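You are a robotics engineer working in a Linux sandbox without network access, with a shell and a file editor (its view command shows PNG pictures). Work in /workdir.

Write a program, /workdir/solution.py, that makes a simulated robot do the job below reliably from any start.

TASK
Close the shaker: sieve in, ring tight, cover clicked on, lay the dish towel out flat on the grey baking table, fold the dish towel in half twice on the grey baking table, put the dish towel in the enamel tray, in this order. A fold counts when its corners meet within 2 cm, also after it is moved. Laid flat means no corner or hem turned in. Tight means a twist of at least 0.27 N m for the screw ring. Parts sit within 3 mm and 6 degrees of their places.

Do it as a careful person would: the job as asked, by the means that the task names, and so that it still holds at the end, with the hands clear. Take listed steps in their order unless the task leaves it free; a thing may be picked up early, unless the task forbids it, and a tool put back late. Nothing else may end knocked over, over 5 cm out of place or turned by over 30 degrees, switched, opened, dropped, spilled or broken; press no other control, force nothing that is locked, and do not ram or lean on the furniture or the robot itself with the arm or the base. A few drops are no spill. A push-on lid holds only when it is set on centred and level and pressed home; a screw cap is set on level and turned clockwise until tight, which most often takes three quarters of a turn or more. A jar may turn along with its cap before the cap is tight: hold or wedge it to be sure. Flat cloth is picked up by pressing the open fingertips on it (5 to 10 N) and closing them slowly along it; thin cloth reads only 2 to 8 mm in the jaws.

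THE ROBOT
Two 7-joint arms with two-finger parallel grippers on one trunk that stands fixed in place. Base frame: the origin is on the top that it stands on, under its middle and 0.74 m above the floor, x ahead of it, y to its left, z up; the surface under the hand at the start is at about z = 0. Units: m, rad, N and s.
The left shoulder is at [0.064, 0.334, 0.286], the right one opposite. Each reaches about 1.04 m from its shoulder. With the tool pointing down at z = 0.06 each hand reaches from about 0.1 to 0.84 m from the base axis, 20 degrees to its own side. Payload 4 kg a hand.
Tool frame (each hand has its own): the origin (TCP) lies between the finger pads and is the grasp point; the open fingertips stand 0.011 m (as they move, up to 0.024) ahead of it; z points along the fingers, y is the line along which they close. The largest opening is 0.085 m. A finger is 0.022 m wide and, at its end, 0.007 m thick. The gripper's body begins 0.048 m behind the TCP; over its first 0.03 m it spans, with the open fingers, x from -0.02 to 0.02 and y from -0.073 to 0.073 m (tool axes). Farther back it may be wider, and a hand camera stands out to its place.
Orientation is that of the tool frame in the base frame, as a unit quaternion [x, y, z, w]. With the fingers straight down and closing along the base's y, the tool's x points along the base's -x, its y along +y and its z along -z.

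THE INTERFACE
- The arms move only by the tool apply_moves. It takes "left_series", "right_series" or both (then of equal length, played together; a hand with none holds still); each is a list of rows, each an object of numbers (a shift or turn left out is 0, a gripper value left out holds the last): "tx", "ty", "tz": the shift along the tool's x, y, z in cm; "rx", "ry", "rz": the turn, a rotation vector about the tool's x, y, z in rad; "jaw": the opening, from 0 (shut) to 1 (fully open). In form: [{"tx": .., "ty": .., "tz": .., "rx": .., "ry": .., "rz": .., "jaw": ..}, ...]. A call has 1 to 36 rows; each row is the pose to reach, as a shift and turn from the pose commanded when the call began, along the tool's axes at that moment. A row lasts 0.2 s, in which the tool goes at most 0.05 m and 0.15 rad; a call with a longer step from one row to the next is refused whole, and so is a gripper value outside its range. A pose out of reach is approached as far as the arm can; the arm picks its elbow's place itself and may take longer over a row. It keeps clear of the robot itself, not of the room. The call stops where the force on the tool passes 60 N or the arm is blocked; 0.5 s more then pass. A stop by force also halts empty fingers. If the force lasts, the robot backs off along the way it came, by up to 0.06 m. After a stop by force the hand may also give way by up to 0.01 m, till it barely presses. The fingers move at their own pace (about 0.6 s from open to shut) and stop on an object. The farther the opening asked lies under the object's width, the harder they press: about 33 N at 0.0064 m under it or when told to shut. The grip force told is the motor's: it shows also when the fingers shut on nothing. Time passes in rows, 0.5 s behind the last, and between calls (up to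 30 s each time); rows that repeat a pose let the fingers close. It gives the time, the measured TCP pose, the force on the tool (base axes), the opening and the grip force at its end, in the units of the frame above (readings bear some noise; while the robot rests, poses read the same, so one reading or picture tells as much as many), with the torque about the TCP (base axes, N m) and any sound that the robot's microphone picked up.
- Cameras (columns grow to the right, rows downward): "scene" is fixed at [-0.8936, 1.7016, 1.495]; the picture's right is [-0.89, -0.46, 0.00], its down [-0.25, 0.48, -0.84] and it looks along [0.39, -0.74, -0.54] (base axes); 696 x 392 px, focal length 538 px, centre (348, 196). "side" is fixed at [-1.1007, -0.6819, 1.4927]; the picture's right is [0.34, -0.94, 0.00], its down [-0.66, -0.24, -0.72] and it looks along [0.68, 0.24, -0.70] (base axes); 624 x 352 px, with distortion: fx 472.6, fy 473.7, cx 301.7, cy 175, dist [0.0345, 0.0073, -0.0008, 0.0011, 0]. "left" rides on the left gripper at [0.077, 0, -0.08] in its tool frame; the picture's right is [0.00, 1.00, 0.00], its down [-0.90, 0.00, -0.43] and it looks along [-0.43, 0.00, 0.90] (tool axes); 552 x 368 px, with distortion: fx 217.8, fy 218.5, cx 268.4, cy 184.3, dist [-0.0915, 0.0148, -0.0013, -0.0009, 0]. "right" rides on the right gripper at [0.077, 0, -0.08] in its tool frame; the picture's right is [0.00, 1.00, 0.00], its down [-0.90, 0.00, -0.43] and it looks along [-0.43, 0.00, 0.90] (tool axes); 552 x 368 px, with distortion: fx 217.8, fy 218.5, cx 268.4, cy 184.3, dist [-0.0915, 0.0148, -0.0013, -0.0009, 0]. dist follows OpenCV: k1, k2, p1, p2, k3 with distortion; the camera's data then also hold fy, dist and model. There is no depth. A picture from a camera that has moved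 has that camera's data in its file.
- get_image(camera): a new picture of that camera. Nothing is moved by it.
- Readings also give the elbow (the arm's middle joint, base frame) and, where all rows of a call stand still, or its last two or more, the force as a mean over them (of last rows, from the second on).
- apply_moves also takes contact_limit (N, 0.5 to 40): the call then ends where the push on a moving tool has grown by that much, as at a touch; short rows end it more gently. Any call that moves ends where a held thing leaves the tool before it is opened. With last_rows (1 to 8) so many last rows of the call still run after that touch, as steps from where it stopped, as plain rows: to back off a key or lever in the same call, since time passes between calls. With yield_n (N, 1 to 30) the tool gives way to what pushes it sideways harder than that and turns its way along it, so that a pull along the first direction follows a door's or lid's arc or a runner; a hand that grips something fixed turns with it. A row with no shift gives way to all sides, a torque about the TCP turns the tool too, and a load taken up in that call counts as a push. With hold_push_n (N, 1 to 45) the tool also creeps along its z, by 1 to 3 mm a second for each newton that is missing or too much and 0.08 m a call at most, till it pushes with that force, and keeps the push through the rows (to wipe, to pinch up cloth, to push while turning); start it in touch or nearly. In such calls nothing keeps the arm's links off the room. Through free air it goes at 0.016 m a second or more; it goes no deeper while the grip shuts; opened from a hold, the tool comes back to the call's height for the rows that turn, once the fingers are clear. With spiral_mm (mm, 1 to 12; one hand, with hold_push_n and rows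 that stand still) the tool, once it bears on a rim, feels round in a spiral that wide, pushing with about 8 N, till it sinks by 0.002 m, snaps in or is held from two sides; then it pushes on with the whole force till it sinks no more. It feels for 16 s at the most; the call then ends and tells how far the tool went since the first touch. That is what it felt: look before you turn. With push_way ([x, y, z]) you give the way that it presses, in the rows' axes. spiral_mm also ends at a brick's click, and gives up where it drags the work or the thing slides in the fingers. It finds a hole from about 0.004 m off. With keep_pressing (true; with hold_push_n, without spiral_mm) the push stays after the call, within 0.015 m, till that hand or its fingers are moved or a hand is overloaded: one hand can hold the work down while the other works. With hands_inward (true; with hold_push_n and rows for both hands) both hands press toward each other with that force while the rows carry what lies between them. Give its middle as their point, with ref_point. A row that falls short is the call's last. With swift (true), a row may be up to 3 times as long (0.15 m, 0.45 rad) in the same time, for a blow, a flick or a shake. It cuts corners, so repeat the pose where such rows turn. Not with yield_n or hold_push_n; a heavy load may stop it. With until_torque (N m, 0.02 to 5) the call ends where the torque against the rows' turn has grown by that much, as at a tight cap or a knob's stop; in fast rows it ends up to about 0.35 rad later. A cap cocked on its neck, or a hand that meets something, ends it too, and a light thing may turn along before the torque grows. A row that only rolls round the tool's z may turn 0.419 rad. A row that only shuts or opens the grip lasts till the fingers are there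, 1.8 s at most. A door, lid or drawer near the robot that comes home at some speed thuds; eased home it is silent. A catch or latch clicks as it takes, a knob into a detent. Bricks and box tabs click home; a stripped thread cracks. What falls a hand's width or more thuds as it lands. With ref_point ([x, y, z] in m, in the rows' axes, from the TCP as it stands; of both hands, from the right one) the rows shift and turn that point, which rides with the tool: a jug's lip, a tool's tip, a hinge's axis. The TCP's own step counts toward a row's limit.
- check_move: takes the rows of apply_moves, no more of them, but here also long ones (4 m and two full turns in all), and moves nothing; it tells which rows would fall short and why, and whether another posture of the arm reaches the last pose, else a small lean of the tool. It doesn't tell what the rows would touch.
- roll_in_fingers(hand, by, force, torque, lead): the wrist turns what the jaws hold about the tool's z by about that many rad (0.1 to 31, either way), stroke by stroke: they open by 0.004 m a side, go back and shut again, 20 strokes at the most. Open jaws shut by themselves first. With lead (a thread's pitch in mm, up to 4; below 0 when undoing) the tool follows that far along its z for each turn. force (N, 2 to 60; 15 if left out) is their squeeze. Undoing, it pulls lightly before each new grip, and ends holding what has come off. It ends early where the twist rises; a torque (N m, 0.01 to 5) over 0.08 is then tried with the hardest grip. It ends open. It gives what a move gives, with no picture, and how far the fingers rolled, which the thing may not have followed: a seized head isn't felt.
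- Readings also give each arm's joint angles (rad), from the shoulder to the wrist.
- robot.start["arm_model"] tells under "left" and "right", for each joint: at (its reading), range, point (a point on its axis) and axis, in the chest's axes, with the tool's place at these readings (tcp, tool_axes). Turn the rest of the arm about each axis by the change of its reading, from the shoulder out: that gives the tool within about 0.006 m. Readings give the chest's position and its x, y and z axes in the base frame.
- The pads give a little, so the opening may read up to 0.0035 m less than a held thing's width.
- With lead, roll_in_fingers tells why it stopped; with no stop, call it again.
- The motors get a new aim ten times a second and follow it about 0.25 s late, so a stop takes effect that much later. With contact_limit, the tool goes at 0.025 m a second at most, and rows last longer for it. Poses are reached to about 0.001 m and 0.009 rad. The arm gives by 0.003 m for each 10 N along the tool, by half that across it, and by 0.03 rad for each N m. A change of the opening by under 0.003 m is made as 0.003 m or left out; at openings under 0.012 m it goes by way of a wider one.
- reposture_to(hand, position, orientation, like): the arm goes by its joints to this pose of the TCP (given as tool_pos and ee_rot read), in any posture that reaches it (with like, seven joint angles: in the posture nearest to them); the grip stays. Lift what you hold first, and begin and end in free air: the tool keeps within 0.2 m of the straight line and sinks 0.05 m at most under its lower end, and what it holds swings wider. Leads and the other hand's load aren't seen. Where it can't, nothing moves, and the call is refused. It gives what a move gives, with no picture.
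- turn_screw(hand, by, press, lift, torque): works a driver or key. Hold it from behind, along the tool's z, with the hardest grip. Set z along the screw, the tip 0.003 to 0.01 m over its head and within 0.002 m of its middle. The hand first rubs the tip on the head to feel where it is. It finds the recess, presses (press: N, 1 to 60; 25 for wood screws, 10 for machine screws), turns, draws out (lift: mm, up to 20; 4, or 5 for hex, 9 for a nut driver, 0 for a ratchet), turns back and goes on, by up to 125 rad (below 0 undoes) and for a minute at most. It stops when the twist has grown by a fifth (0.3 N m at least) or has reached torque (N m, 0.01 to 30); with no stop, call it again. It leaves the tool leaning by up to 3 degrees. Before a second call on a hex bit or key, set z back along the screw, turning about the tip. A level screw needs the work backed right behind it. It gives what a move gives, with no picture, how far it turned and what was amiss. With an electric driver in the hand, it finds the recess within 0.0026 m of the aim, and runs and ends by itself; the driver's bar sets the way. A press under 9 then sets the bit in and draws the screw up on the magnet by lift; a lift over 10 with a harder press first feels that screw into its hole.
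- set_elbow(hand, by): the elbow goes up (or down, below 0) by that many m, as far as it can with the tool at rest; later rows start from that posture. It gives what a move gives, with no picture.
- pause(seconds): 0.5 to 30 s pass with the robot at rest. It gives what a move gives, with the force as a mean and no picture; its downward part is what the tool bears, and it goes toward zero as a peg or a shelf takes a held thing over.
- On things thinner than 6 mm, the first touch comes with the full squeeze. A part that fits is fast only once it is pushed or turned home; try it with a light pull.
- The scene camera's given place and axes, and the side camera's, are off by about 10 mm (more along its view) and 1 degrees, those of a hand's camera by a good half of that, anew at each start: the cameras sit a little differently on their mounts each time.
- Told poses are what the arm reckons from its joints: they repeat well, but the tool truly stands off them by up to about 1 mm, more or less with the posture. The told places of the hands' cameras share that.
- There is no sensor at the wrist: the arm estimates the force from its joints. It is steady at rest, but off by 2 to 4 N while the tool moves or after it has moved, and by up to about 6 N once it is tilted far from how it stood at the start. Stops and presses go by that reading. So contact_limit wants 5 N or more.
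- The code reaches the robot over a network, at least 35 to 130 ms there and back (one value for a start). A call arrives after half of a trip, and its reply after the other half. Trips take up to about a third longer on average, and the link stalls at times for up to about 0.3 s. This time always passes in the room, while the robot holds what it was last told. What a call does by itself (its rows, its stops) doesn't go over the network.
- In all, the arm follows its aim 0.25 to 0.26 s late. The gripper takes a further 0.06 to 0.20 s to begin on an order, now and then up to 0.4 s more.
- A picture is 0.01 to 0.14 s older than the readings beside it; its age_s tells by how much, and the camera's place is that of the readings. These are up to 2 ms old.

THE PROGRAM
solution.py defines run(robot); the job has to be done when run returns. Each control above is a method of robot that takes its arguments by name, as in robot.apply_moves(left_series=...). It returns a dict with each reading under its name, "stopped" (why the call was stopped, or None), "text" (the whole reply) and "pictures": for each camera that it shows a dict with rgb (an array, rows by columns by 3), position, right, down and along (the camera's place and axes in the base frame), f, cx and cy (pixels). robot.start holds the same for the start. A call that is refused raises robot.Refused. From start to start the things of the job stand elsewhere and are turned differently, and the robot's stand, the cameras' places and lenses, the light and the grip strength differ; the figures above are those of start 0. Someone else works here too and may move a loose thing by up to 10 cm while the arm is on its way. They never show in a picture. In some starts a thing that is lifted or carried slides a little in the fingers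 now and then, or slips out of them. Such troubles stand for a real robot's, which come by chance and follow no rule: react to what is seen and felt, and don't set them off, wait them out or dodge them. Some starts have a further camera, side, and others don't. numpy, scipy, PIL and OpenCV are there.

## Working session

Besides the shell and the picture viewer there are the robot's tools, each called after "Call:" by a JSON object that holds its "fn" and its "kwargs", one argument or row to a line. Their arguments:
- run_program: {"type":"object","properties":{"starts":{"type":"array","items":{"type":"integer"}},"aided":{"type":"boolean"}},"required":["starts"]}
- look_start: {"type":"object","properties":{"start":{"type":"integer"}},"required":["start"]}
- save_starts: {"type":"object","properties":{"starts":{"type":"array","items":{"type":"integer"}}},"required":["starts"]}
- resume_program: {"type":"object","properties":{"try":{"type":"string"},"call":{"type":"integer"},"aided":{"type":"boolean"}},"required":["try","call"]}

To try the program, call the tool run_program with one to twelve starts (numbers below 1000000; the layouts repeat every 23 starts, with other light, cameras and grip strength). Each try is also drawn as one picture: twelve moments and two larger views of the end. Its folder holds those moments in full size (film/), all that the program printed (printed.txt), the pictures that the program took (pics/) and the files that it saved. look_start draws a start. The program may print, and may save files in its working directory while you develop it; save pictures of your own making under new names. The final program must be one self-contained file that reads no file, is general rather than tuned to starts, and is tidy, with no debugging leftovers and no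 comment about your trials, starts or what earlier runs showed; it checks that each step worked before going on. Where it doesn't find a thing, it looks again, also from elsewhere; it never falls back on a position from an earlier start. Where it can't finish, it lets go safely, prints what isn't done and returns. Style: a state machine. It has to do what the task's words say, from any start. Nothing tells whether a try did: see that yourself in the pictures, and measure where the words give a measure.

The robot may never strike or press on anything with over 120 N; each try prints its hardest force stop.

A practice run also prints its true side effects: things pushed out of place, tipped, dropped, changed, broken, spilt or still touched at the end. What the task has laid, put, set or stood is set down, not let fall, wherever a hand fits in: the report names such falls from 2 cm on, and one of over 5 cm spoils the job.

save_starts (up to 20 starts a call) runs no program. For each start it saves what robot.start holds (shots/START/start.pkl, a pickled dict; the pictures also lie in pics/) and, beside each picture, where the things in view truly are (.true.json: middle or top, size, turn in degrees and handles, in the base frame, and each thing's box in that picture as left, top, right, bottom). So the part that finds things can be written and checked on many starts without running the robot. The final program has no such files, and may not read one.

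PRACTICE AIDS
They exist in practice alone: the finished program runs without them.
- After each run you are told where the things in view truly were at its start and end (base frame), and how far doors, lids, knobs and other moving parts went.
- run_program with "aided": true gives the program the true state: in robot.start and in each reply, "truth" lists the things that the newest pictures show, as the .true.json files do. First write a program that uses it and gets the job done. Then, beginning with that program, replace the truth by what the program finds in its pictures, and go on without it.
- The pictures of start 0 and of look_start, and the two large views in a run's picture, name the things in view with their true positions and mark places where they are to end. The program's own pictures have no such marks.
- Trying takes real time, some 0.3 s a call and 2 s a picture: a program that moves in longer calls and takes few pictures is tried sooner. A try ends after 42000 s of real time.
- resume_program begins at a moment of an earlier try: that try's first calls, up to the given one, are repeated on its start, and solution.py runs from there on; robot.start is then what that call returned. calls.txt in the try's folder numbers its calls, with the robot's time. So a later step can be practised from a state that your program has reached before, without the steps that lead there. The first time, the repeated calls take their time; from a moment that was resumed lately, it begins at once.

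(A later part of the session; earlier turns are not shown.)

```bash
cd /workdir && cat src/z_main.py && cat dev/hooks.py && cat dev/build.py
```

```text
# ---------------------------------------------------------------- the state machine

State = collections.namedtuple('State', 'action step visits on_failure')


class Job:
    """Each state does one thing and names the next. A failure leads, by way of free hands, to the state's fallback."""

    STEPS = ('sieve in', 'ring tight', 'cover clicked on', 'towel laid flat', 'first fold', 'second fold', 'towel in the tray')

    def __init__(self, robot):
        self.arms = Arms(robot)
        self.eyes = Eyes(self.arms)
        self.shaker = Shaker(self.arms, self.eyes)
        self.spreading = self.folding = None
        self.outline = self.corners = self.hem = self.tray = None   # what was last seen
        self.wiped = False
        self.states = {
            'look round': State(self.look_round, 0, 3, 'look round'),
            'sieve': State(self.sieve, 0, 4, 'sieve'),
            'ring': State(self.ring, 1, 4, 'ring'),
            'cover': State(self.cover, 2, 4, 'cover'),
            'turn to towel': State(self.turn_to_towel, 3, 3, 'turn to towel'),
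            'untangle': State(self.untangle, 3, 6, 'inspect'),
            'inspect': State(self.inspect, 3, 36, 'untangle'),
            'spread': State(self.spread, 3, 12, 'inspect'),
            'inspect corners': State(self.inspect_corners, 3, 20, 'inspect'),
            'wipe': State(self.wipe, 3, 10, 'inspect'),
            'first fold': State(self.first_fold, 4, 6, 'inspect'),
            'inspect half': State(self.inspect_half, 4, 10, 'inspect'),
            'second fold': State(self.second_fold, 5, 8, 'inspect half'),
            'find tray': State(self.find_tray, 6, 8, 'find tray'),
            'inspect quarter': State(self.inspect_quarter, 5, 10, 'inspect'),
            'put away': State(self.put_away, 6, 8, 'find tray'),
            'inspect tray': State(self.inspect_tray, 6, 4, 'inspect'),
        }

    def run(self, name='look round'):
        visits = collections.Counter()
        while name != 'done':
            state = self.states[name]
            visits[name] += 1
            say('STATE', name, 'call', self.arms.calls, 't', self.arms.reading['time'])  # DEV
            if name in getattr(self, 'stop', ()) or self.arms.reading['time'] > getattr(self, 'until', 1e9): return  # DEV
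            if visits[name] > state.visits:
                return print('Not done:', ', '.join(self.STEPS[state.step:]))
            try:
                name = state.action()
            except Failed as trouble:
                print(f'{name}: {trouble}')
                say('FAILED', name, trouble)  # DEV
                self.free_hands()
                name = state.on_failure
        print('Done:', ', '.join(self.STEPS))

    def free_hands(self):
        for _ in range(3):
            try:
                return self.spreading.let_go() if self.spreading else self.shaker.recover()
            except Failed as trouble:
                print(f'letting go: {trouble}')
                say('FAILED letting go', trouble)  # DEV

    # -- the shaker

    def look_round(self):
        self.shaker.prepare()
        return 'sieve'

    def sieve(self):
        self.shaker.put_sieve_in()
        return 'ring'

    def ring(self):
        self.shaker.screw_ring_on()
        return 'cover'

    def cover(self):
        self.shaker.click_cover_on()
        ring = RING.solid(self.shaker.seat(RING), Z)
        self.spreading, self.folding = (kind(self.arms, self.eyes, self.shaker.board, [ring]) for kind in (Spreading, Folding))
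        return 'turn to towel'

    # -- laying the towel flat

    def turn_to_towel(self):
        self.spreading.take_posture()
        return 'untangle'

    def untangle(self):
        self.wiped = False
        self.spreading.untangle(filter(self.spreading.clear, self.outline.tips()) if self.outline else ())
        return 'inspect'

    def inspect(self):
        self.outline = None
        self.outline = self.spreading.survey()
        self.corners = self.outline.rectangle(LONG, SHORT, 0.025, stretch=(0.06, 0.28))
        if self.corners is not None and self.spreading.in_place(self.corners):
            return 'inspect corners'
        self.hem = self.outline.long_hem(self.spreading.clear)
        return 'spread' if self.hem else 'untangle'

    def inspect_corners(self):
        """A corner turned under is brought on top by spreading, there wiped open, and flattened by spreading from it."""
        missing = self.outline.bluntness(self.corners)
        if missing.max() > 0.012 and not self.wiped:
            return 'wipe'
        raised = self.spreading.raised(self.corners) if missing.max() < 0.012 else missing
        if raised.max() < 0.012 and self.outline.rectangle(LONG, SHORT, 0.017) is not None:
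            return 'first fold'
        tips = [Tip(corner - out * gap, out, PI / 2) for corner, out, gap in zip(self.corners, outward(self.corners), missing)]
        need = np.where(missing < 0.012, raised, -missing)
        self.hem = tips[:2] if need[:2].sum() > need[2:].sum() else tips[2:]
        return 'spread'

    def spread(self):
        self.wiped = False
        self.spreading.spread(self.hem, self.outline.centre)
        return 'inspect'

    def wipe(self):
        self.wiped = True
        for corner, out, missing in zip(self.corners, outward(self.corners), self.outline.bluntness(self.corners)):
            if missing > 0.012:
                self.spreading.wipe(corner, out, missing)
        return 'inspect'

    # -- folding it and putting it away

    def first_fold(self):
        self.folding.first_fold(self.outline, self.corners)
        return 'inspect half'

    def see_packet(self, long, short, height):
        self.outline = self.folding.survey(height)
        self.corners = self.outline.rectangle(long, short, 0.019)
        if self.corners is None:
            raise Failed('the corners do not meet')

    def inspect_half(self):
        self.see_packet(SHORT, LONG / 2, 0.004)
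        return 'second fold'

    def second_fold(self):
        self.folding.second_fold(self.outline, self.corners)
        return 'find tray'

    def find_tray(self):
        self.tray = self.folding.find_tray()
        return 'inspect quarter'

    def inspect_quarter(self):
        self.see_packet(LONG / 2, SHORT / 2, 0.008)
        return 'put away'

    def put_away(self):
        self.folding.put_away(self.corners, self.tray)
        return 'inspect tray'

    def inspect_tray(self):
        if not self.folding.lies_in(self.tray):
            raise Failed('the towel does not lie inside the tray')
        return 'done'


def run(robot):
    Job(robot).run()
def keep(arms, camera, picture, cam=None, tag=''):
    name='p%03d%s'%(arms.calls,camera[0])
    d=dict(picture); d['last']={k:v for k,v in arms.reading.items() if k not in('pictures','arm_model')}; d['truth']=arms.truth; d['cam']=camera
    if cam: d['mount']=cam.mount.copy(); d['grey']=cam.grey
    pickle.dump(d,open(name+'.pkl','wb'))
    cv2.imwrite(name+tag+'.png',picture['rgb'][:,:,::-1])
    if not tag: say(arms.calls,'pic',name)
def thing(arms,name):
    if not isinstance(name,str): name={'can':'shaker can','sieve':'sieve top','ring':'screw ring','cover':'dust cover'}[name.name]
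    t=next((t for t in arms.truth or [] if t['name']==name),None)
    return t and {k:v for k,v in t.items() if k in('centre','tilt','own_corners','lies_open','yaw')}
    
def corners(arms):
    return np.array(thing(arms,'dish towel')['own_corners'])
def gaps(arms,tag):
    t=thing(arms,'dish towel')
    if not t: return say('GAPS',tag,'unseen')
    c=np.array(t['own_corners']); D=lambda i,j:int(1000*norm(c[i]-c[j]))
    say('GAPS',tag,' '.join('(%d %d %d)'%tuple(np.round(p*1000)) for p in c),'01:%d 32:%d 03:%d 12:%d 02:%d 13:%d'%(D(0,1),D(3,2),D(0,3),D(1,2),D(0,2),D(1,3)),t.get('lies_open'))
def snap(eyes,tag,hands=HANDS):
    for h in hands:
        p=eyes.arms.call('get_image',camera=h)['pictures'][h]; keep(eyes.arms,h,p,eyes.cameras.get(h),tag)
    gaps(eyes.arms,tag)
def lowest(arms):
    t=thing(arms,'dish towel')
    if not t: return 'unseen'
    c=np.array(t['own_corners']); return 'true', int(c[:,2].argmin()), c[c[:,2].argmin()].tolist()
def draw(arms,o):
    p=o.plan; im=cv2.applyColorMap(np.clip((p.dye+0.2)*200,0,255).astype(np.uint8),cv2.COLORMAP_TURBO)
    for q,tr in zip(((o.points-p.origin)*1000).astype(int),o.true): im[q[0],q[1]]=255*tr
    t=thing(arms,'dish towel')
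    for i,c in enumerate(t['own_corners'] if t else []):
        q=((np.array(c)-p.origin)*1000).astype(int); cv2.circle(im,(int(q[1]),int(q[0])),2,(255,0,255),-1)
    for tip in o.tips():
        q=((tip.place-p.origin)*1000).astype(int); r=(q+tip.out*30).astype(int); cv2.line(im,(int(q[1]),int(q[0])),(int(r[1]),int(r[0])),(255,255,255) if tip.angle<1.9 else (0,0,0),2)
    cv2.imwrite('p%03dmap.png'%arms.calls,im[::-1,::-1]); gaps(arms,'survey')
def start_no(): return int(os.getcwd().split('start')[-1])
def setup(robot):
    job=Job(robot); arms,eyes,sh=job.arms,job.eyes,job.shaker; f='/workdir/dev/state_%d.pkl'%start_no()
    if not os.path.exists(f):
        sh.prepare()
        pickle.dump(({h:(c.mount,c.grey) for h,c in eyes.cameras.items()},sh.can,[RING.solid(*sh.loose[RING])] if RING in sh.loose else []),open(f,'wb'))
    cams,can,red=pickle.load(open(f,'rb'))
    job.spreading,job.folding=[k(arms,eyes,Board(vec(0.135,0.16,0,0.1,0.125)),red) for k in (Spreading,Folding)]
    for h in HANDS: eyes.cameras[h].mount,eyes.cameras[h].grey=cams[h]
    return job
def peek(eyes,hand='left'):
    eyes.arms.call('get_image',camera=hand); return corners(eyes.arms)
def mm(v): return np.round(np.array(v)*1000).astype(int).tolist()
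import sys,glob,re
"usage: build.py [final] [test.py]"
parts=[open(f).read() for f in sorted(glob.glob('/workdir/src/[a-z]_*.py'))]
src=''.join(parts)
args=sys.argv[1:]
if 'final' in args:
    src=''.join(l for l in src.splitlines(True) if not l.rstrip().endswith('# DEV'))
    src=re.sub(r'\n{4,}','\n\n\n',src).rstrip()+'\n'
else:
    src+='\n'+open('/workdir/dev/hooks.py').read()
    for a in args: src+='\n'+open(a).read()
open('/workdir/solution.py','w').write(src)
compile(src,'solution.py','exec')
```

```bash
cd /workdir && cat src/a_base.py src/e_sight.py
```

```text
"""Close a shaker, then lay out, fold and put away a dish towel, with two arms and their hand cameras."""
import collections
import contextlib
import itertools
import math
import os, pickle, time  # DEV

import cv2
import numpy as np
from scipy.interpolate import CubicHermiteSpline
from scipy.ndimage import gaussian_filter1d, minimum_filter1d
from scipy.optimize import least_squares
from scipy.spatial.transform import Rotation as Rot

PI = math.pi
X, Y, Z = np.eye(3)
HANDS = ('left', 'right')
SIDE = {'left': 1, 'right': -1}
OTHER = {'left': 'right', 'right': 'left'}
SHOULDER = {h: np.array([0.06, 0.33 * SIDE[h], 0.286]) for h in HANDS}
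OPEN = 0.085                    # widest opening of the jaws
LOOK_DOWN = 0.44                # pitch of a hand whose camera looks straight down
WALL_X, WALL_Y = 0.73, -0.925
CUPBOARD_X, CUPBOARD_Z = 0.405, 0.745
_log = []  # DEV
def say(*a):  # DEV
    if not _log: _log.append(open('log.txt', 'a', buffering=1))  # DEV
    print(*[np.round(x, 4).tolist() if isinstance(x, (np.ndarray, float)) else x for x in a], file=_log[0])  # DEV


class Failed(Exception):
    """A step did not work out; the state machine decides what follows."""


class Parted(Failed):
    """A move ended because something that the fingers touched has left them."""


# ---------------------------------------------------------------- geometry

def vec(*values):
    return np.array(values, float)


def norm(v):
    return np.linalg.norm(v, axis=-1)


def unit(v):
    return np.asarray(v, float) / np.maximum(norm(v), 1e-12)[..., None]


def turned(rotvec):
    return Rot.from_rotvec(rotvec).as_matrix()


def at_height(p, z):
    return vec(p[0], p[1], z)


def heading(v):
    return math.atan2(v[1], v[0])


def wrapped(angle, period=2 * PI):
    return (angle + period / 2) % period - period / 2


def down(yaw, pitch=0.0):
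    """Fingers down. At yaw pi the camera is on the +x side; pitch leans the fingers toward the camera."""
    return turned(Z * yaw) @ np.diag([-1.0, 1.0, -1.0]) @ turned(Y * pitch)


def inward(hand, pitch, swing=0.0):
    """Fingers leaning toward the other arm with the camera beneath; swing points them toward +x."""
    return down(PI + SIDE[hand] * (PI / 2 + swing), -pitch)


def tip_ahead(width):
    """How far the fingertips stand ahead of the TCP at an opening."""
    return 0.011 + 0.013 * (1 - (width / OPEN) ** 2)


def to(position=None, axes=None, width=None):
    """One hand's part of a key pose; what is left out stays as it is."""
    return None if position is None else np.array(position, float), axes, width


def hand_spheres(position, axes, width):
    """Centres and radii of spheres that stand for the fingers, the gripper, its camera and the wrist."""
    tip, half = tip_ahead(width), width / 2
    finger = [(half + 0.0035, tip - 0.003, 0.003), (half + 0.005, tip - 0.016, 0.005),
              (half + 0.009, tip - 0.034, 0.008), (0.6 * half + 0.036, -0.06, 0.013)]
    balls = [(x * max(0.004, 0.011 - r), y * s, z, r) for y, z, r in finger for x in (-1, 1) for s in (-1, 1)]
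    balls += [(0, 0, -0.075, 0.03), (0, 0, -0.11, 0.042), (0, 0, -0.2, 0.05), (0, 0, -0.31, 0.055),
              (0.077, 0, -0.085, 0.025), (0.06, 0, -0.17, 0.04)]
    balls = np.array(balls)
    return position + balls[:, :3] @ axes.T, balls[:, 3]


def room_clearance(position, axes):
    """Distance of a hand's body from the table, the walls and the cupboard."""
    centres, radii = hand_spheres(position, axes, 0.04)
    x, y, z = centres[-10:].T
    cupboard = np.hypot(np.maximum(CUPBOARD_X - x, 0), np.maximum(CUPBOARD_Z - z, 0))
    return (np.min([cupboard, WALL_X - x, y - WALL_Y, z], axis=0) - radii[-10:]).min()


# ---------------------------------------------------------------- motion

class Chain:
    """Kinematics of one arm, used to choose plain elbow-up postures."""

    def __init__(self, start, hand):
        model, chest = start['arm_model'][hand], np.array(start['chest position'])
        self.at, self.range = np.array(model['at']), np.array(model['range'])
        self.points, self.axes = np.array(model['point']) + chest, unit(model['axis'])
        self.tcp = np.array(model['tcp']) + chest
        self.tool = Rot.from_matrix(np.array(model['tool_axes']).T).as_matrix()

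    def forward(self, joints):
        axes, shift = np.eye(3), np.zeros(3)
        for point, step in zip(self.points, turned(self.axes * (joints - self.at)[:, None])):
            shift, axes = shift + axes @ (point - step @ point), axes @ step
        return axes @ self.tcp + shift, axes @ self.tool

    def posture(self, position, axes):
        def misfit(joints):
            p, r = self.forward(joints)
            return np.r_[(p - position) * 10, Rot.from_matrix(r.T @ axes).as_rotvec() * 3,
                         joints * [0, 0.002, 0.02, 0, 0.004, 0, 0.002]]

        low, high = self.range[:, 0] + 0.05, self.range[:, 1] - 0.05
        low[5] = 0.05
        base = heading(position - self.points[0]) * self.axes[0][2]
        seeds = [np.clip([base, 0.5, 0, 1.6, 0, 1.0, roll], low + 0.01, high - 0.01) for roll in (0, 2, -2)]
        return min((least_squares(misfit, q, bounds=(low, high)) for q in seeds), key=lambda fit: fit.cost).x


class Arms:
    """Moves both hands through key poses given in the base frame, and keeps the newest readings."""

    def __init__(self, robot):
        self.robot, self.reading = robot, robot.start
        self.calls, self.truth = 0, robot.start.get('truth')  # DEV
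        if 'arm_model' not in robot.start: robot.start['arm_model'] = pickle.load(open('/workdir/shots/0/start.pkl', 'rb'))['arm_model']; robot.start.setdefault('chest position', [0, 0, 0.2858])  # DEV
        self.chain = {h: Chain(robot.start, h) for h in HANDS}

    def place(self, hand):
        return np.array(self.reading[hand + '_tool_pos'])

    def axes(self, hand):
        return Rot.from_quat(self.reading[hand + '_ee_rot']).as_matrix()

    def width(self, hand):
        return self.reading[hand + '_gripper_width']

    def force(self, hand):
        return np.array(self.reading[hand + '_force'])

    def call(self, control, **arguments):
        t0 = time.time(); self.calls += 1  # DEV
        try:
            reply = getattr(self.robot, control)(**arguments)
        except self.robot.Refused as refusal:
            say(self.calls, control, 'REFUSED', refusal)  # DEV
            raise Failed(f'{control} was refused: {refusal}') from None
        if 'left_tool_pos' in reply:
            self.reading = reply
            say(self.calls, control[:5], 't=%.1f(%d)' % (reply['time'], time.time() - t0), *['%s %s F%s w%.4f g%d' % (h[0], np.round(self.place(h), 4).tolist(), reply[h + '_force'], self.width(h), reply[h + '_gripper_force']) for h in HANDS if h + '_series' in arguments or arguments.get('hand') == h])  # DEV
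            [say('    |', l[:200]) for l in reply['text'].split('\n') if not l.startswith(('time:', 'left_', 'right_', 'chest', 'left joints', 'right joints', 'stops so'))]  # DEV
        if control == 'check_move' and 'short' in reply['text']: say(self.calls, 'check', reply['text'][:150])  # DEV
        if reply.get('truth'): self.truth = reply['truth']  # DEV
        return reply

    def series(self, hand, poses):
        """Rows for apply_moves that lead through these poses."""
        origin, frame = self.place(hand), self.axes(hand)
        rows = []
        for position, axes, width in poses:
            change = np.r_[frame.T @ (position - origin) * 100, Rot.from_matrix(frame.T @ axes).as_rotvec()]
            rows.append(dict(zip(('tx', 'ty', 'tz', 'rx', 'ry', 'rz'), change.tolist())))
            if width is not None:
                rows[-1]['jaw'] = float(np.clip(width / OPEN, 0, 1))
        return rows

    def path(self, keys, step, soft):
        """One pose per row and hand. Corners are rounded over `soft` rows, else the ends are eased."""
        hands = [h for h in HANDS if any(h in key for key in keys)]
        now = {h: (self.place(h), self.axes(h)) for h in hands}
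        poses = {h: [] for h in hands}
        for index, key in enumerate(keys):
            legs, count = {}, key.get('rows', 1)
            for h in hands:
                (p, r), (q, s, width) = now[h], key.get(h, to())
                now[h] = q, s = p if q is None else q, r if s is None else s
                legs[h] = p, r, q - p, Rot.from_matrix(r.T @ s).as_rotvec(), width
                count = max(count, math.ceil(max(norm(q - p) / step, norm(legs[h][3]) / 0.135)))
            shares = [1.0] * count
            if not soft and count >= 3 and index == len(keys) - 1:
                shares[-1:] = [0.7, 0.3]
            if not soft and count >= 3 and index == 0:
                shares[:1] = [0.3, 0.7]
            for u in np.cumsum(shares) / sum(shares):
                for h, (p, r, shift, turn, width) in legs.items():
                    poses[h].append((p + shift * u, r @ turned(turn * u), width))
        for h in hands if soft else ():
            padded = [(self.place(h), self.axes(h), None)] * (soft - 1) + poses[h] + poses[h][-1:] * (soft - 1)
            windows = [padded[i:i + soft] for i in range(len(padded) - soft + 1)]
            poses[h] = [(np.mean([p for p, _, _ in w], axis=0),
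                         Rot.from_matrix([r for _, r, _ in w]).mean().as_matrix(), w[0][2]) for w in windows]
        return poses

    def go(self, *keys, step=0.046, soft=0, **options):
        """Move through key poses, each a dict of hand: to(...), with 'rows' for its least duration."""
        poses = self.path(keys, step, soft)
        for h, rows in poses.items():
            least = min(0.008, room_clearance(self.place(h), self.axes(h)) - 0.002)
            if min(room_clearance(p, r) for p, r, _ in rows) < least:
                raise Failed(f'the {h} hand would come too near the furniture')
        count = len(next(iter(poses.values())))
        size = math.ceil(count / math.ceil(count / 36))
        for first in range(0, count, size):
            rows = {h + '_series': self.series(h, poses[h][first:first + size]) for h in poses}
            reply = self.call('apply_moves', **rows, **options)
            if 'out of reach' in reply['text']:
                raise Failed('a pose was out of reach')
            if reply['stopped'] and 'as was asked' not in reply['text']:
                raise (Parted if 'left the tool' in reply['text'] else Failed)(reply['stopped'])
            if reply['stopped']:
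                break
        return reply

    def move(self, hand, *keys, **options):
        return self.go(*[{hand: key} for key in keys], **options)

    def grip(self, hand, width, rows=2):
        return self.go({hand: to(width=width), 'rows': rows})

    def leave(self, key, **options):
        """Move to one key pose with fingers that are not meant to keep what they touch."""
        for _ in range(3):
            try:
                return self.go(key, **options)
            except Parted:
                pass
        return self.go(key, **options)

    def settle(self, hand, position, axes):
        """Take out what is left of the arm's following error."""
        if norm((self.place(hand) - position)[:2]) > 0.0005:
            self.go({hand: to(position, axes), 'rows': 2})

    def feel(self, hand, shift, limit=6):
        """Move slowly until the hand or its load touches something; tells whether it did."""
        return bool(self.move(hand, to(self.place(hand) + shift), step=0.004, contact_limit=limit)['stopped'])

    def reaches(self, hand, *keys):
        poses = self.path([{hand: key} for key in keys], 1.0, 0)[hand]
        if min(room_clearance(p, r) for p, r, _ in poses) < 0.008:
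            return False
        poses = poses[::-1][::math.ceil(len(poses) / 12)][::-1] if len(poses) > 36 else poses
        return 'fall short' not in self.call('check_move', **{hand + '_series': self.series(hand, poses)})['text']

    def reposture(self, hand, position, axes):
        position = np.array(position, float)
        self.call('reposture_to', hand=hand, position=position.tolist(),
                  orientation=Rot.from_matrix(axes).as_quat().tolist(),
                  like=self.chain[hand].posture(position, axes).tolist())

    def travel(self, hand, position, axes, width=None):
        """Go through free air: straight if the arm can, else by its joints."""
        if self.reaches(hand, to(position, axes, width)):
            self.move(hand, to(position, axes, width))
        else:
            self.reposture(hand, position, axes)
            if width is not None:
                self.grip(hand, width)



# ---------------------------------------------------------------- seeing the towel and the tray

LONG, SHORT = 0.49, 0.337       # the towel's sides
Tip = collections.namedtuple('Tip', 'place out angle')


def disc(radius):
    return cv2.getStructuringElement(cv2.MORPH_ELLIPSE, (2 * radius + 1,) * 2)


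def dye(view):
    """How much of the towel's red each pixel shows; wood and enamel, which are yellow too, show none."""
    return view.redness - np.maximum(view.yellowness, 0) * 0.8


class Plan:
    """Views joined into a map of a level plane, with a pixel to the millimetre (rows along x, columns along y)."""

    def __init__(self, views, centre, reach, solids=(), height=0.002):
        self.origin = vec(centre[0] - reach[0], centre[1] - reach[1], height)
        cells = np.moveaxis(np.mgrid[:int(2000 * reach[0]), :int(2000 * reach[1])], 0, -1)
        points = self.world(cells)
        self.dye, self.level, self.yellow, best = (np.zeros(cells.shape[:2], np.float32) for _ in range(4))
        for view in views:
            coarse = view.project(self.world(np.moveaxis(np.mgrid[1.5:len(cells):4, 1.5:cells.shape[1]:4], 0, -1)))
            pixels = cv2.resize(coarse.astype(np.float32), None, fx=4, fy=4)[:len(cells), :cells.shape[1]]
            pixels = np.pad(pixels, [(0, n - m) for n, m in zip(cells.shape, pixels.shape)], 'edge')
            sharpness = (sample(view.clear(solids, 4), pixels) > 0.99) * (view.place[2] - height) / norm(points - view.place) ** 3
            better = sharpness > best
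            for target, image in ((self.dye, dye(view)), (self.level, view.level), (self.yellow, view.yellowness)):
                target[better] = sample(image, pixels)[better]
            best = np.maximum(best, sharpness)
        self.seen = best > 0

    def world(self, cells):
        return self.origin + np.concatenate([cells * 0.001, np.zeros(np.shape(cells)[:-1] + (1,))], axis=-1)

    def at(self, image, points):
        return sample(image.astype(np.float32), (points - self.origin)[..., 1::-1] * 1000)

    def grain(self, points, way):
        """How well the checks round these points run along and across a direction, from -1 to 1."""
        smooth = cv2.GaussianBlur(self.dye, (0, 0), 1.5)
        slope = (cv2.Sobel(smooth, -1, 0, 1) + 1j * cv2.Sobel(smooth, -1, 1, 0)) * np.exp(-1j * heading(way))
        power = np.abs(slope) ** 2 * cv2.erode(self.seen.astype(np.uint8), disc(5))
        fit, misfit = (self.at(cv2.blur(power * wave(4 * np.angle(slope)), (36, 36)), points) for wave in (np.cos, np.sin))
        return fit / (np.hypot(fit, misfit) + 1e-3)

    def towel(self):
        """The cells that the towel covers: its checks, with the pale stripes between them closed."""
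        dyed = self.dye > np.maximum(0.1, 0.45 * cv2.dilate(self.dye, disc(3)))
        dyed = cv2.morphologyEx(dyed.astype(np.uint8), cv2.MORPH_OPEN, np.ones((3, 3)))
        dyed &= cv2.dilate((self.dye > 0.45).astype(np.uint8), disc(16))
        patches = blobs(cv2.morphologyEx(dyed, cv2.MORPH_CLOSE, disc(9)), 6000)
        if not patches:
            raise Failed('the towel is not in view')
        return patches[0]


class Outline:
    """The edge of the towel on a plan, as points in order round it."""

    def __init__(self, plan):
        self.plan, self.mask = plan, plan.towel()
        cells = max(cv2.findContours(self.mask.astype(np.uint8), cv2.RETR_EXTERNAL, cv2.CHAIN_APPROX_NONE)[0], key=len)
        self.area, cells = cv2.contourArea(cells) * 1e-6, cells[:, 0, ::-1]
        self.points = plan.world(cells) * [1, 1, 0]
        self.true = cv2.erode(plan.seen.astype(np.uint8), disc(4), borderValue=0)[tuple(cells.T)] > 0
        self.centre = plan.world(np.argwhere(self.mask).mean(axis=0)) * [1, 1, 0]

    def line(self, start, end):
        """The straight piece of edge near a stretch: a point on it, and its direction."""
        along = unit(end - start)
        offsets = self.points[self.true] - start
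        near = (0 < offsets @ along) & (offsets @ along < norm(end - start)) & (np.abs(offsets @ np.cross(Z, along)) < 0.02)
        if near.sum() < 25:
            raise Failed("the towel's edge is not in view")
        dx, dy, x, y = cv2.fitLine((offsets[near, :2] * 1000).astype(np.float32), cv2.DIST_L1, 0, 0.01, 0.01).ravel()
        return start + vec(x, y, 0) / 1000, vec(dx, dy, 0) * np.sign(vec(dx, dy, 0) @ along)

    def corner(self, tip, first, second, stretch):
        """Where the edges that leave a tip in about these directions meet, as judged from a stretch of them."""
        for _ in range(2):
            (p, first), (q, second) = (self.line(tip + way * stretch[0], tip + way * stretch[1]) for way in (first, second))
            if abs(first @ second) > 0.9:
                raise Failed('the towel has no corner there')
            tip = p + first * np.linalg.solve(np.c_[first[:2], -second[:2]], (q - p)[:2])[0]
        return tip

    def tips(self):
        """Where the outline comes to a point: the place, the way it points and its angle."""
        ring, found = gaussian_filter1d(self.points, 3, axis=0, mode='wrap'), []
        back, ahead = (unit(np.roll(ring, shift, axis=0) - ring) for shift in (26, -26))
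        angles, out = np.arccos(np.clip((back * ahead).sum(axis=1), -1, 1)), -unit(back + ahead)
        convex = self.plan.at(self.mask, ring - out * 0.01) > self.plan.at(self.mask, ring + out * 0.01)
        angles[~convex | ~minimum_filter1d(self.true, 21, mode='wrap')] = PI
        for i in np.flatnonzero((angles == minimum_filter1d(angles, 51, mode='wrap')) & (angles < 2.5)):
            found.append(Tip(self.points[i], out[i], angles[i]))
        return found

    def long_hem(self, usable=bool):
        """The two tips that are likeliest to be the ends of an uncovered long hem; None if there are none."""
        found = []
        for first, second in itertools.combinations(filter(usable, self.tips()), 2):
            way, length = second.place - first.place, norm(second.place - first.place)
            if LONG - 0.075 < length < LONG + 0.025:
                line, inside = first.place + np.linspace(0.08, 0.92, 16)[:, None] * way, unit(np.cross(Z, way))
                inside *= np.sign(inside @ (self.centre - first.place))
                straight = self.plan.grain(line + inside * 0.028, way).mean()
                bare = 1 - self.plan.at(self.mask, line - inside * 0.02).mean()
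                blunt = sum(max(0, tip.angle - 1.75) for tip in (first, second))
                found.append((straight + 0.5 * bare - blunt - 6 * abs(length - LONG), first, second))
                say('hem', first.place, second.place, 'len %.3f straight %.2f bare %.2f blunt %.2f -> %.2f' % (length, straight, bare, blunt, found[-1][0]))  # DEV
        score, *ends = max(found, key=lambda hem: hem[0], default=[0])
        return ends if score > 0.25 else None

    def corners(self, stretch):
        """The corners of a four-sided towel, anticlockwise, beginning with a long side that runs toward +y or +x."""
        centre, size, angle = cv2.minAreaRect((self.points[:, :2] * 1000).astype(np.float32))
        along = turned(Z * (math.radians(angle) + PI / 2 * (size[1] > size[0])))[:, 0]
        along *= np.sign(along @ (0.5, 1, 0))
        across = np.cross(Z, along)
        return np.array([self.corner((vec(*centre, 0) + along * a * max(size) / 2 + across * b * min(size) / 2) / 1000,
                                     -along * a, -across * b, stretch) for a, b in ((-1, -1), (1, -1), (1, 1), (-1, 1))])

    def bluntness(self, corners):
        return np.array([norm(self.points - corner).min() for corner in corners])

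    def rectangle(self, long, short, slack, stretch=(0.022, 0.11)):
        """The corners, if the towel is a straight-sided rectangle of this size within the slack; else None."""
        try:
            corners = self.corners(stretch)
        except Failed:
            return None
        sides = np.roll(corners, -1, axis=0) - corners
        points = self.points[self.true & (norm(self.points[:, None] - corners).min(axis=1) > 0.05)]
        bulge = np.abs(np.einsum('psk,sk->ps', points[:, None] - corners, unit(np.cross(Z, sides)))).min(axis=1).max()
        skew = abs(norm(corners[0] - corners[2]) - norm(corners[1] - corners[3]))
        say('RECT', mm(corners[:, :2]), 'sides', mm(norm(sides)), 'bulge', mm(bulge), 'skew', mm(skew), 'blunt', mm(self.bluntness(corners)))  # DEV
        return corners if max(*np.abs(norm(sides) - (long, short) * 2), bulge, skew / 2) < slack else None

    def middle(self, start, end):
        """The point of the edge halfway between two corners."""
        halfway = (start + end) / 2
        point, along = self.line(halfway - unit(end - start) * 0.07, halfway + unit(end - start) * 0.07)
        return point + along * ((halfway - point) @ along)


class Tray:
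    """The enamel tray, found as a rectangle of its size that is creamier than the table."""

    HALF, RIM = vec(0.155, 0.125), 0.028

    def __init__(self, views):
        plan, cell = Plan(views, (0.2, -0.62), (0.264, 0.3), height=self.RIM), 3
        cream = np.clip((cv2.blur(plan.yellow, (5, 5)) - np.percentile(plan.yellow[plan.seen], 40)) / 0.025 - 1, -1, 1)
        votes = (cream * (plan.seen & ~cv2.dilate((plan.dye > 0.15).astype(np.uint8), disc(12)).astype(bool)))[::cell, ::cell]
        grid, fits = np.moveaxis(np.mgrid[-80:81, -80:81], 0, -1) * cell * 0.001, []
        for yaw in np.radians(np.arange(-90, 90, 2)):
            beyond = (np.abs(grid @ turned(Z * yaw)[:2, :2]) - self.HALF).max(axis=-1)
            band = (np.clip(-beyond / 0.002, -1, 1) * (np.abs(beyond) < 0.03)).astype(np.float32)
            score = cv2.filter2D(votes, -1, band, borderType=cv2.BORDER_CONSTANT) / np.abs(band).sum()
            fits.append((score.max(), yaw, np.array(np.unravel_index(score.argmax(), score.shape))))
        score, yaw, place = max(fits, key=lambda fit: fit[0])
        self.centre, self.axes = plan.world(place * cell) * [1, 1, 0], turned(Z * yaw)
        say('TRAY', self.centre, round(math.degrees(yaw)), float(score))  # DEV
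        if score < 0.45:
            raise Failed('the tray is not in view')

    def beyond(self, points):
        """How far points lie outside the rim (below 0: inside)."""
        return (np.abs((points - self.centre) @ self.axes)[..., :2] - self.HALF).max(axis=-1)


def red_patch(view, solids=()):
    """Where the towel lies as one view shows it, as points of the table; None if it does not show."""
    red = cv2.morphologyEx(((dye(view) > 0.45) * view.clear(solids)).astype(np.uint8), cv2.MORPH_OPEN, np.ones((2, 2)))
    for patch in blobs(cv2.morphologyEx(red, cv2.MORPH_CLOSE, disc(6)), 300)[:2]:
        points = view.on_plane(pixels_of(patch), 0.02) * [1, 1, 0]
        x, y, _ = np.median(points, axis=0)
        if -0.07 < x < WALL_X and WALL_Y < y < 0.47:
            return points
    return None
```

```bash
cd /workdir && cat src/d_shaker.py
```

```text
# ---------------------------------------------------------------- closing the shaker

def upright(axis):
    """The turn that takes the vertical to this axis."""
    return turned(unit(np.cross(Z, axis)) * math.acos(min(1.0, axis[2])))


def grip_place(part, base, axis, axes):
    """Where the TCP stands when the lowest corners of the pads are at the part's grip height."""
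    width, height = part.grip
    lean = axes[:, 0] @ axis
    crossing = -np.clip(0.014 * lean, -0.007, 0.007)
    return base + axis * (height + (0.011 - abs(crossing)) * abs(lean)) - axes @ [crossing, 0, tip_ahead(width)]


class Shaker:
    """The right hand fetches the parts; the left one holds the can while they are screwed and pressed on."""

    CARRY = 0.175               # height of the TCP above everything on the board
    PLAY = 0.022                # how much wider than a part the jaws come down
    TWIST = 0.45                # N m, with a margin over what counts as tight
    LEFT_REST = vec(0.45, 0.40, 0.25), down(0.25 * PI, 0.5)

    def __init__(self, arms, eyes):
        self.arms, self.eyes = arms, eyes
        self.board, self.can = None, None
        self.loose, self.fitted = {}, []    # poses of the parts that lie about; the parts on the can
        self.carried = None                 # the part in the right hand and its pose in the tool's frame
        self.way_out = None                 # how the left hand gets away from the can that it holds

    # -- seeing

    def find_board(self):
        for spot in ((0.27, 0.0), (0.45, -0.3), (0.3, -0.6), (0.5, 0.1)):
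            self.arms.reposture('right', vec(*spot, 0.23), down(heading(spot - SHOULDER['right'][:2]) + 1.15 * PI, LOOK_DOWN))
            view = self.eyes.look('right')
            board = Board.rough(view)
            if board:
                return board, view
        raise Failed('the board with the shaker was not found')

    def prepare(self):
        """Find the board and calibrate both cameras on it, then find the parts."""
        self.arms.reposture('left', *self.LEFT_REST)
        left = [self.eyes.look('left')]
        self.board, first = self.find_board()
        views = [first] + self.views_round(((0.12, -0.02, 0.18), 1.85, 0.55), ((0, -0.1, 0.19), 1.5, LOOK_DOWN),
                                           ((-0.01, -0.04, 0.2), 1.1, 0.3))
        self.board = calibrate(views)
        self.arms.travel('right', self.board.centre + vec(0.03, -0.1, 0.2), down(1.4 * PI, LOOK_DOWN))
        for offset, yaw, pitch in (((0.2, 0.02, 0.17), 0.1, 0.6), ((0.22, -0.03, 0.12), 0, 1.2)):
            left.append(self.eyes.look_from('left', self.board.centre + offset, down(yaw * PI, pitch)))
        calibrate(left, self.board)
        self.arms.travel('left', *self.LEFT_REST)
        self.find_parts(views + [self.eyes.look('right')])

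    def views_round(self, *stations):
        load = self.carried and self.carried[0].solid(*self.carried[1])
        return [self.eyes.look_from('right', self.board.centre + offset, down(yaw * PI, pitch), load)
                for offset, yaw, pitch in stations]

    def survey(self, turn=0):
        """Look over the board and its surroundings anew."""
        self.rise()
        stations = [((0.13, -0.03, 0.2), 1.5, LOOK_DOWN), ((0, -0.04, 0.2), 1.3, LOOK_DOWN), ((0.06, -0.12, 0.2), 1.5, LOOK_DOWN)]
        wider = [((0.2, 0.08, 0.22), 1.5, 0.3), ((0.2, -0.17, 0.22), 1.5, LOOK_DOWN)]
        self.find_parts(self.views_round(*(wider if turn else []), *stations), 0.21 + 0.09 * turn)

    def top(self):
        """The part whose rim shows best on top of the can."""
        return next((part for part in (COVER, RING, SIEVE) if part in self.fitted), CAN)

    def seat(self, part):
        return self.can + Z * (part.seat or 0)

    def find_parts(self, views, reach=0.21):
        places = grid(self.board.centre, reach, 0.003)
        self.can, self.loose = None, {}
        top = self.top()
        bases = CAN.resting(self.board, places)[0] + Z * (top.seat or 0)
        bases = bases[sum(top.looks(bases, Z, view) for view in views) > 0.3 * len(views)]
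        scores = top.evidence(bases, np.tile(Z, (len(bases), 1)), views) if len(bases) else np.zeros(1)
        if scores.max() < 0.42:
            return
        self.can = top.fit(bases[scores.argmax()], Z, views, slack=(0.002, 0.003))[0] - Z * (top.seat or 0)
        self.can[2] = bases[scores.argmax()][2] - (top.seat or 0)
        say('can', self.can, scores.max())  # DEV
        for part in (RING, COVER, SIEVE):
            if part not in self.fitted and not (self.carried and part is self.carried[0]):
                pose, score = search(part, self.board, views, places, self.others(part))
                if score > 0.42:
                    self.loose[part] = pose

    def others(self, part):
        return {CAN: (self.can, Z), **{p: pose for p, pose in self.loose.items() if p is not part}}

    def locate(self, part):
        """Make sure that the places of the can and of this part are known."""
        for turn in range(3):
            if self.can is not None and (part is CAN or part in self.loose):
                return
            if turn < 2:
                self.survey(turn)
        raise Failed(f'the {(CAN if self.can is None else part).name} was not found')

    def sight_can(self, view, solids=()):
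        """Update the can's place from a picture of its top; tells whether it is still there."""
        top = self.top()
        bases = grid(self.can, 0.012, 0.001) + Z * self.seat(top)[2]
        scores = top.evidence(bases, np.tile(Z, (len(bases), 1)), [view], solids)
        base, _, share = top.fit(bases[scores.argmax()], Z, [view], solids, (2, 1.5, 1.5), (0.001, 0.003))
        say('sight', top.name, base, 'score %.2f share %.2f' % (scores.max(), share), 'true', (thing(self.arms, 'shaker can') or {}).get('centre'))  # DEV
        self.can = at_height(base, self.can[2]) if scores.max() > 0.4 and share > 0.55 else None
        return self.can is not None

    def look_down_on_can(self):
        axes = down(1.25 * PI, LOOK_DOWN)
        self.rise()
        return self.eyes.look_from('right', self.can + Z * 0.165 - unit(axes[:, 0] * [1, 1, 0]) * 0.04, axes)

    def see_can(self):
        """Look straight down on the can, and search for it if it has been moved."""
        for _ in range(3):
            self.locate(CAN)
            if self.sight_can(self.look_down_on_can()):
                return
        raise Failed('the can cannot be made out')

    # -- planning

    def room(self, position, axes, width, part=None):
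        """Least distance of a hand from the can, the loose parts other than `part`, the board and the table."""
        centres, radii = hand_spheres(position, axes, width)
        gaps = [centres[:, 2] + 0.008, np.hypot(np.maximum(self.board.beyond(centres)[0], 0),
                                                np.maximum(centres[:, 2] - BOARD_TOP, 0)) + 0.008]
        for other, (base, axis) in self.others(part).items():
            if other is not part:
                top = base[2] + (0.11 if other is CAN else other.height + other.radius * norm(axis[:2]))
                gaps.append(np.hypot(np.maximum(norm((centres - base)[:, :2]) - other.radius, 0),
                                     np.maximum(centres[:, 2] - top, 0)))
        return (np.min(gaps, axis=0) - radii).min()

    def plan_grip(self, part, base, axis, usual=False):
        """A way to the part: high point, hover point, grip point and the hand's axes. None if there is none."""
        plans, width = [], part.grip[0] + self.PLAY
        for yaw in np.arange(0.75, 2.3, 1 / 12) * PI:
            for pitch in (LOOK_DOWN,) if usual else (LOOK_DOWN, 0.2, 0.65, 0, 0.9):
                axes = upright(axis) @ down(yaw, pitch)
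                goal = grip_place(part, base, axis, axes)
                hover = goal + axis * 0.045
                for back in (0, 0.12):
                    high = at_height(hover - axes[:, 2] * back, self.CARRY)
                    room = min(self.room(p, axes, width, part) for p in (goal, hover, 0.7 * hover + 0.3 * high, 0.3 * hover + 0.7 * high))
                    wrist = goal - axes[:, 2] * 0.3
                    crowding = max(0, 0.2 - norm((wrist - SHOULDER['left'])[:2]))
                    cost = (abs(yaw - 1.45 * PI) * 0.3 + (pitch != LOOK_DOWN) * 0.6 + abs(axes[2, 1]) * 3
                            + max(0, 0.008 - room) * 300 + crowding * 15 + back * (1 if crowding == 0 else -1))
                    if room > 0.004:
                        plans.append((cost, high, hover, goal, axes))
        for _, high, hover, goal, axes in sorted(plans, key=lambda plan: plan[0])[:30]:
            if self.arms.reaches('right', to(high, axes, width), to(hover), to(goal)):
                say('grip plan', part.name, 'cost %.2f' % _, 'z', axes[:, 2], 'x', axes[:, 0], 'room', self.room(goal, axes, width, part))  # DEV
                return high, hover, goal, axes
        return None

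    # -- handling

    def rise(self):
        place = self.arms.place('right')
        if place[2] < self.CARRY - 0.01:
            self.arms.move('right', to(at_height(place, self.CARRY)))

    def to_hub(self):
        self.rise()
        self.arms.travel('right', self.board.centre + vec(0.05, -0.05, self.CARRY), down(1.4 * PI, LOOK_DOWN))

    def check_hold(self):
        part = self.carried[0]
        if not part.grip[0] - 0.005 < self.arms.width('right') < 2 * part.radius + 0.003:
            self.carried = None
            raise Failed(f'the {part.name} is not in the jaws')

    def pick(self, part):
        """Take a part up from where it lies."""
        arms = self.arms
        self.locate(part)
        base, axis = self.loose[part]
        plan = self.plan_grip(part, base, axis)
        if plan is None:
            self.to_hub()
            plan = self.plan_grip(part, base, axis)
        if plan is None:
            del self.loose[part]
            raise Failed(f'no grip on the {part.name} is within reach')
        high, hover, goal, axes = plan
        del self.loose[part]
        arms.move('right', to(high, axes, part.grip[0] + self.PLAY), to(hover))
        view, solids = self.eyes.look('right'), [CAN.solid(self.can, Z)]
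        bases = grid(base, 0.006, 0.001) + Z * base[2]
        scores = part.evidence(bases, np.tile(axis, (len(bases), 1)), [view], solids)
        base, axis, share = part.fit(bases[scores.argmax()], axis, [view], solids, (2, 1.5), (0.001, 0.01))
        say('hover', part.name, base, 'score %.2f share %.2f' % (scores.max(), share), 'true', (thing(arms, part) or {}).get('centre'))  # DEV
        if scores.max() < 0.35 or share < 0.5:
            arms.move('right', to(high))
            raise Failed(f'the {part.name} is not where it lay')
        goal = grip_place(part, base, axis, axes)
        arms.move('right', to(goal + axis * 0.02))
        if arms.feel('right', goal - arms.place('right'), 9) and norm(arms.place('right') - goal) > 0.003:
            arms.move('right', to(hover), to(high))
            raise Failed(f'the fingers came down on the {part.name}')
        arms.go({'right': to(goal, width=part.grip[0] + 0.005)}, {'right': to(width=part.grip[0] - 0.006), 'rows': 2})
        frame = arms.axes('right')
        self.carried = part, (frame.T @ (base - arms.place('right')) * [1, 0, 1], unit(frame.T @ axis * [1, 0, 1]))
        self.check_hold()
        arms.move('right', to(hover), to(high))
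        self.check_hold()

    def put_aside(self):
        """Set the carried part down flat on a free spot."""
        arms, (part, held) = self.arms, self.carried
        self.locate(CAN)
        spots = grid(self.board.centre, 0.2, 0.01)
        beyond = self.board.beyond(spots)[0]
        spots = spots[(beyond < -0.02) | (beyond > part.radius + 0.02)]
        free = np.min([norm((spots - base)[:, :2]) - other.radius * (2 if other is CAN else 1)
                       for other, (base, _) in self.others(part).items()], axis=0)
        cost = norm(spots - self.board.centre - vec(0.04, -0.03, 0)) - 4 * np.minimum(free, 0.075) + (spots[:, 0] < 0.09)
        pitch = math.atan2(held[1][0], -held[1][2])
        self.rise()
        arms.move('right', to(self.board.centre + vec(0.05, -0.04, self.CARRY), down(1.45 * PI, pitch)))
        for spot in spots[np.argsort(cost)[:40:2]]:
            base = part.resting(self.board, spot)[0]
            for yaw in (1.5, 1.25, 1.75, 1.0):
                axes = down(yaw * PI, pitch)
                goal = base - axes @ held[0]
                way = to(at_height(goal, self.CARRY), axes), to(goal + Z * 0.008)
                if self.room(goal, axes, part.grip[0] + self.PLAY, part) > 0.006 and arms.reaches('right', *way):
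                    arms.move('right', *way)
                    self.check_hold()
                    arms.feel('right', -Z * 0.014)
                    self.let_go()
                    self.loose[part] = base, Z
                    return
        raise Failed(f'there is no free spot for the {part.name}')

    def let_go(self):
        self.arms.leave({'right': to(width=self.arms.width('right') + 0.014), 'rows': 3})
        self.carried = None
        self.arms.leave({'right': to(at_height(self.arms.place('right'), self.CARRY))})

    def fetch(self, part):
        """Take a part up in the usual grip, in which the camera looks down its axis."""
        for _ in range(3):
            self.locate(part)
            level = self.loose[part][1][2] > 0.998
            self.pick(part)
            axis = self.carried[1][1]
            if level and abs(math.atan2(axis[0], -axis[2]) - LOOK_DOWN) < 0.05 and abs(self.arms.width('right') - part.grip[0]) < 0.003:
                return
            self.put_aside()
        raise Failed(f'the {part.name} could not be gripped squarely')

    def set_on(self, lands):
        """Set the carried part on the can, where its underside should come to rest `lands` above the can's."""
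        arms = self.arms
        for yaw in (1.25, 1.5, 1.1, 1.35):
            self.locate(CAN)
            part, (offset, axis) = self.carried
            axes = down(yaw * PI, LOOK_DOWN)
            stand = self.can + Z * 0.112 - unit(axes[:, 0] * [1, 1, 0]) * 0.062 - axes @ offset
            arms.move('right', to(at_height(arms.place('right'), self.CARRY)), to(at_height(stand, self.CARRY), axes), to(stand), to())
            self.check_hold()
            view, place, frame = self.eyes.look('right'), arms.place('right'), arms.axes('right')
            base, seen, share = part.fit(place + frame @ offset, frame @ axis, [view], (), (6, 3, 2, 1.5), (0.002, 0.02))
            say('held', part.name, frame.T @ (base - place), 'was', offset, frame.T @ seen, share)  # DEV
            if share > 0.5:
                offset = frame.T @ (base - place)
                self.carried = part, (offset, axis)
            if not self.sight_can(view, [part.solid(base, seen)]):
                continue
            goal = self.can + Z * lands - axes @ offset
            above = at_height(goal, self.can[2] + 0.104 - (axes @ offset)[2] - (0.012 if part is SIEVE else 0))
            arms.move('right', to(at_height(goal, stand[2])), to(above))
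            arms.settle('right', above, axes)
            touched = arms.feel('right', goal - arms.place('right') - Z * 0.009)
            short = (arms.place('right') - goal)[2]
            say('set', part.name, touched, 'short', short, 'off', (arms.place('right') - goal)[:2], 'true', thing(arms, part), thing(arms, 'shaker can'))  # DEV
            if touched and short < 0.003:
                self.let_go()
                return
        raise Failed(f'the {part.name} does not go on')

    def mount(self, part, lands):
        """Fetch a part, set it on the can and see that it sits there."""
        self.fetch(part)
        self.set_on(lands)
        self.fitted.append(part)
        base, _, share = part.fit(self.can + Z * lands, Z, [self.look_down_on_can()], (), (4, 2, 1.5), (0.005, 0.003))
        say('sits', part.name, base - self.can - Z * lands, share, 'true', thing(self.arms, part), thing(self.arms, 'shaker can'))  # DEV
        if share < 0.55 or norm((base - self.can)[:2]) > 0.004:
            try:
                self.see_can()
            except Failed:
                self.fitted.remove(part)
                raise Failed(f'the {part.name} does not sit on the can') from None

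    def hold_can(self):
        """The left hand takes the can low down from the side."""
        arms, ways = self.arms, []
        self.arms.move('right', to(at_height(arms.place('right'), self.CARRY + 0.02), down(1.1 * PI, 0.2)))
        arms.travel('left', self.can + vec(0.17, 0.03, 0.14), down(0.05 * PI, 1.1), OPEN)
        for angle in (0, -0.15, 0.2, -0.3, 0.4, 0.7, -0.5, 1.0):
            axes, out = down(angle, 1.4), turned(Z * angle)[:, 0]
            goal = at_height(self.can + out * 0.004, 0.046)
            way = [goal + out * 0.1 + Z * 0.05, goal + out * 0.065 + Z * 0.003, goal]
            room = min(self.room(p, axes, OPEN, CAN) for p in way + [(way[1] + goal) / 2])
            ways.append((max(0, 0.012 - room), len(ways), way, axes))
        for lack, _, way, axes in sorted(ways):
            if lack < 0.009 and arms.reaches('left', *[to(p, axes) for p in way]):
                arms.move('left', *[to(p, axes) for p in way[:2]])
                if arms.feel('left', way[2] - arms.place('left'), 10) and norm(arms.place('left') - way[2]) > 0.01:
                    arms.move('left', to(way[1]), to(way[0]))
                    raise Failed('the left hand met something on its way to the can')
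                arms.go({'left': to(way[2], width=0.062), 'rows': 2}, {'left': to(width=0.046), 'rows': 2})
                self.way_out = way[1::-1]
                if abs(arms.width('left') - 2 * CAN.radius) > 0.004:
                    raise Failed('the left hand missed the can')
                if not self.sight_can(self.eyes.look('right')):
                    raise Failed('the can is not in sight')
                return
        raise Failed('the left hand cannot reach the can')

    def release_can(self):
        if self.way_out:
            self.arms.leave({'left': to(width=OPEN), 'rows': 3})
            self.arms.move('left', *[to(p) for p in self.way_out])
            self.way_out = None
        self.arms.travel('left', *self.LEFT_REST)

    # -- steps

    def put_sieve_in(self):
        if SIEVE not in self.fitted:
            self.mount(SIEVE, SIEVE.seat)

    def screw_ring_on(self):
        arms = self.arms
        if RING not in self.fitted:
            self.mount(RING, RING.seat + 0.0045)
        else:
            self.see_can()
        self.hold_can()
        goal = self.can + Z * (RING.seat + 0.006 + tip_ahead(RING.grip[0]))
        arms.move('right', to(goal + Z * 0.04, down(PI), 0.078), to(goal))
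        arms.settle('right', goal, down(PI))
        turn = 0
        while turn < 20:
            text = arms.call('roll_in_fingers', hand='right', by=12, force=20, torque=self.TWIST, lead=3)['text']
            turn += number_after('fingers rolled:', text)
            say('true', thing(arms, RING), thing(arms, 'shaker can'))  # DEV
            if 'torque asked' in text:
                break
        arms.leave({'right': to(width=0.08)})
        arms.leave({'right': to(at_height(goal, self.CARRY))})
        self.eyes.look('left')  # DEV
        self.release_can()
        if 'torque asked' not in text or turn < 3:
            raise Failed('the ring did not come tight')

    def click_cover_on(self):
        arms = self.arms
        if COVER not in self.fitted:
            self.mount(COVER, COVER.seat + 0.007)
        else:
            self.see_can()
        self.hold_can()
        axes = down(1.1 * PI)
        home = self.seat(COVER) + Z * (COVER.height + tip_ahead(0.016))
        arms.move('right', to(home + Z * 0.04, axes, 0.016), to(home + Z * 0.014))
        arms.feel('right', -Z * 0.018)
        snapped = self.press_home()
        short = (arms.place('right') - home)[2]
        arms.leave({'right': to(at_height(home, self.CARRY))})
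        self.eyes.look('left')  # DEV
        say('pressed', snapped, short, 'true', thing(arms, COVER), thing(arms, 'shaker can'))  # DEV
        self.release_can()
        if not snapped and short > 0.001:
            raise Failed('the cover did not click on')

    def press_home(self):
        """Press harder and harder, up to 55 N; tells whether the cover was heard to snap."""
        for push in (20, 36, 45, 50, 55):
            if push <= 45:
                reply = self.arms.call('apply_moves', right_series=[{}] * 6, hold_push_n=push)
            else:
                further = np.clip(0.03 * (push - self.arms.force('right')[2]), 0, 0.2)
                reply = self.arms.call('apply_moves', right_series=[{'tz': float(further)}] * 3)
            if any(word in reply['text'] for word in ('snap', 'click')):
                return True
        return False

    def recover(self):
        """After a failure: nothing in the hands, both clear of the can, and nothing taken for known."""
        if self.board is None:
            return
        if self.carried and self.arms.width('right') < self.carried[0].grip[0] - 0.005:
            self.carried = None
        self.arms.leave({'right': to(at_height(self.arms.place('right'), max(self.CARRY, self.arms.place('right')[2])))})
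        self.release_can()
        self.can = None
        if self.carried:
            self.put_aside()
            self.can = None


def number_after(label, text):
    return float(text.split(label)[1].split()[0]) if label in text else 0.0
```

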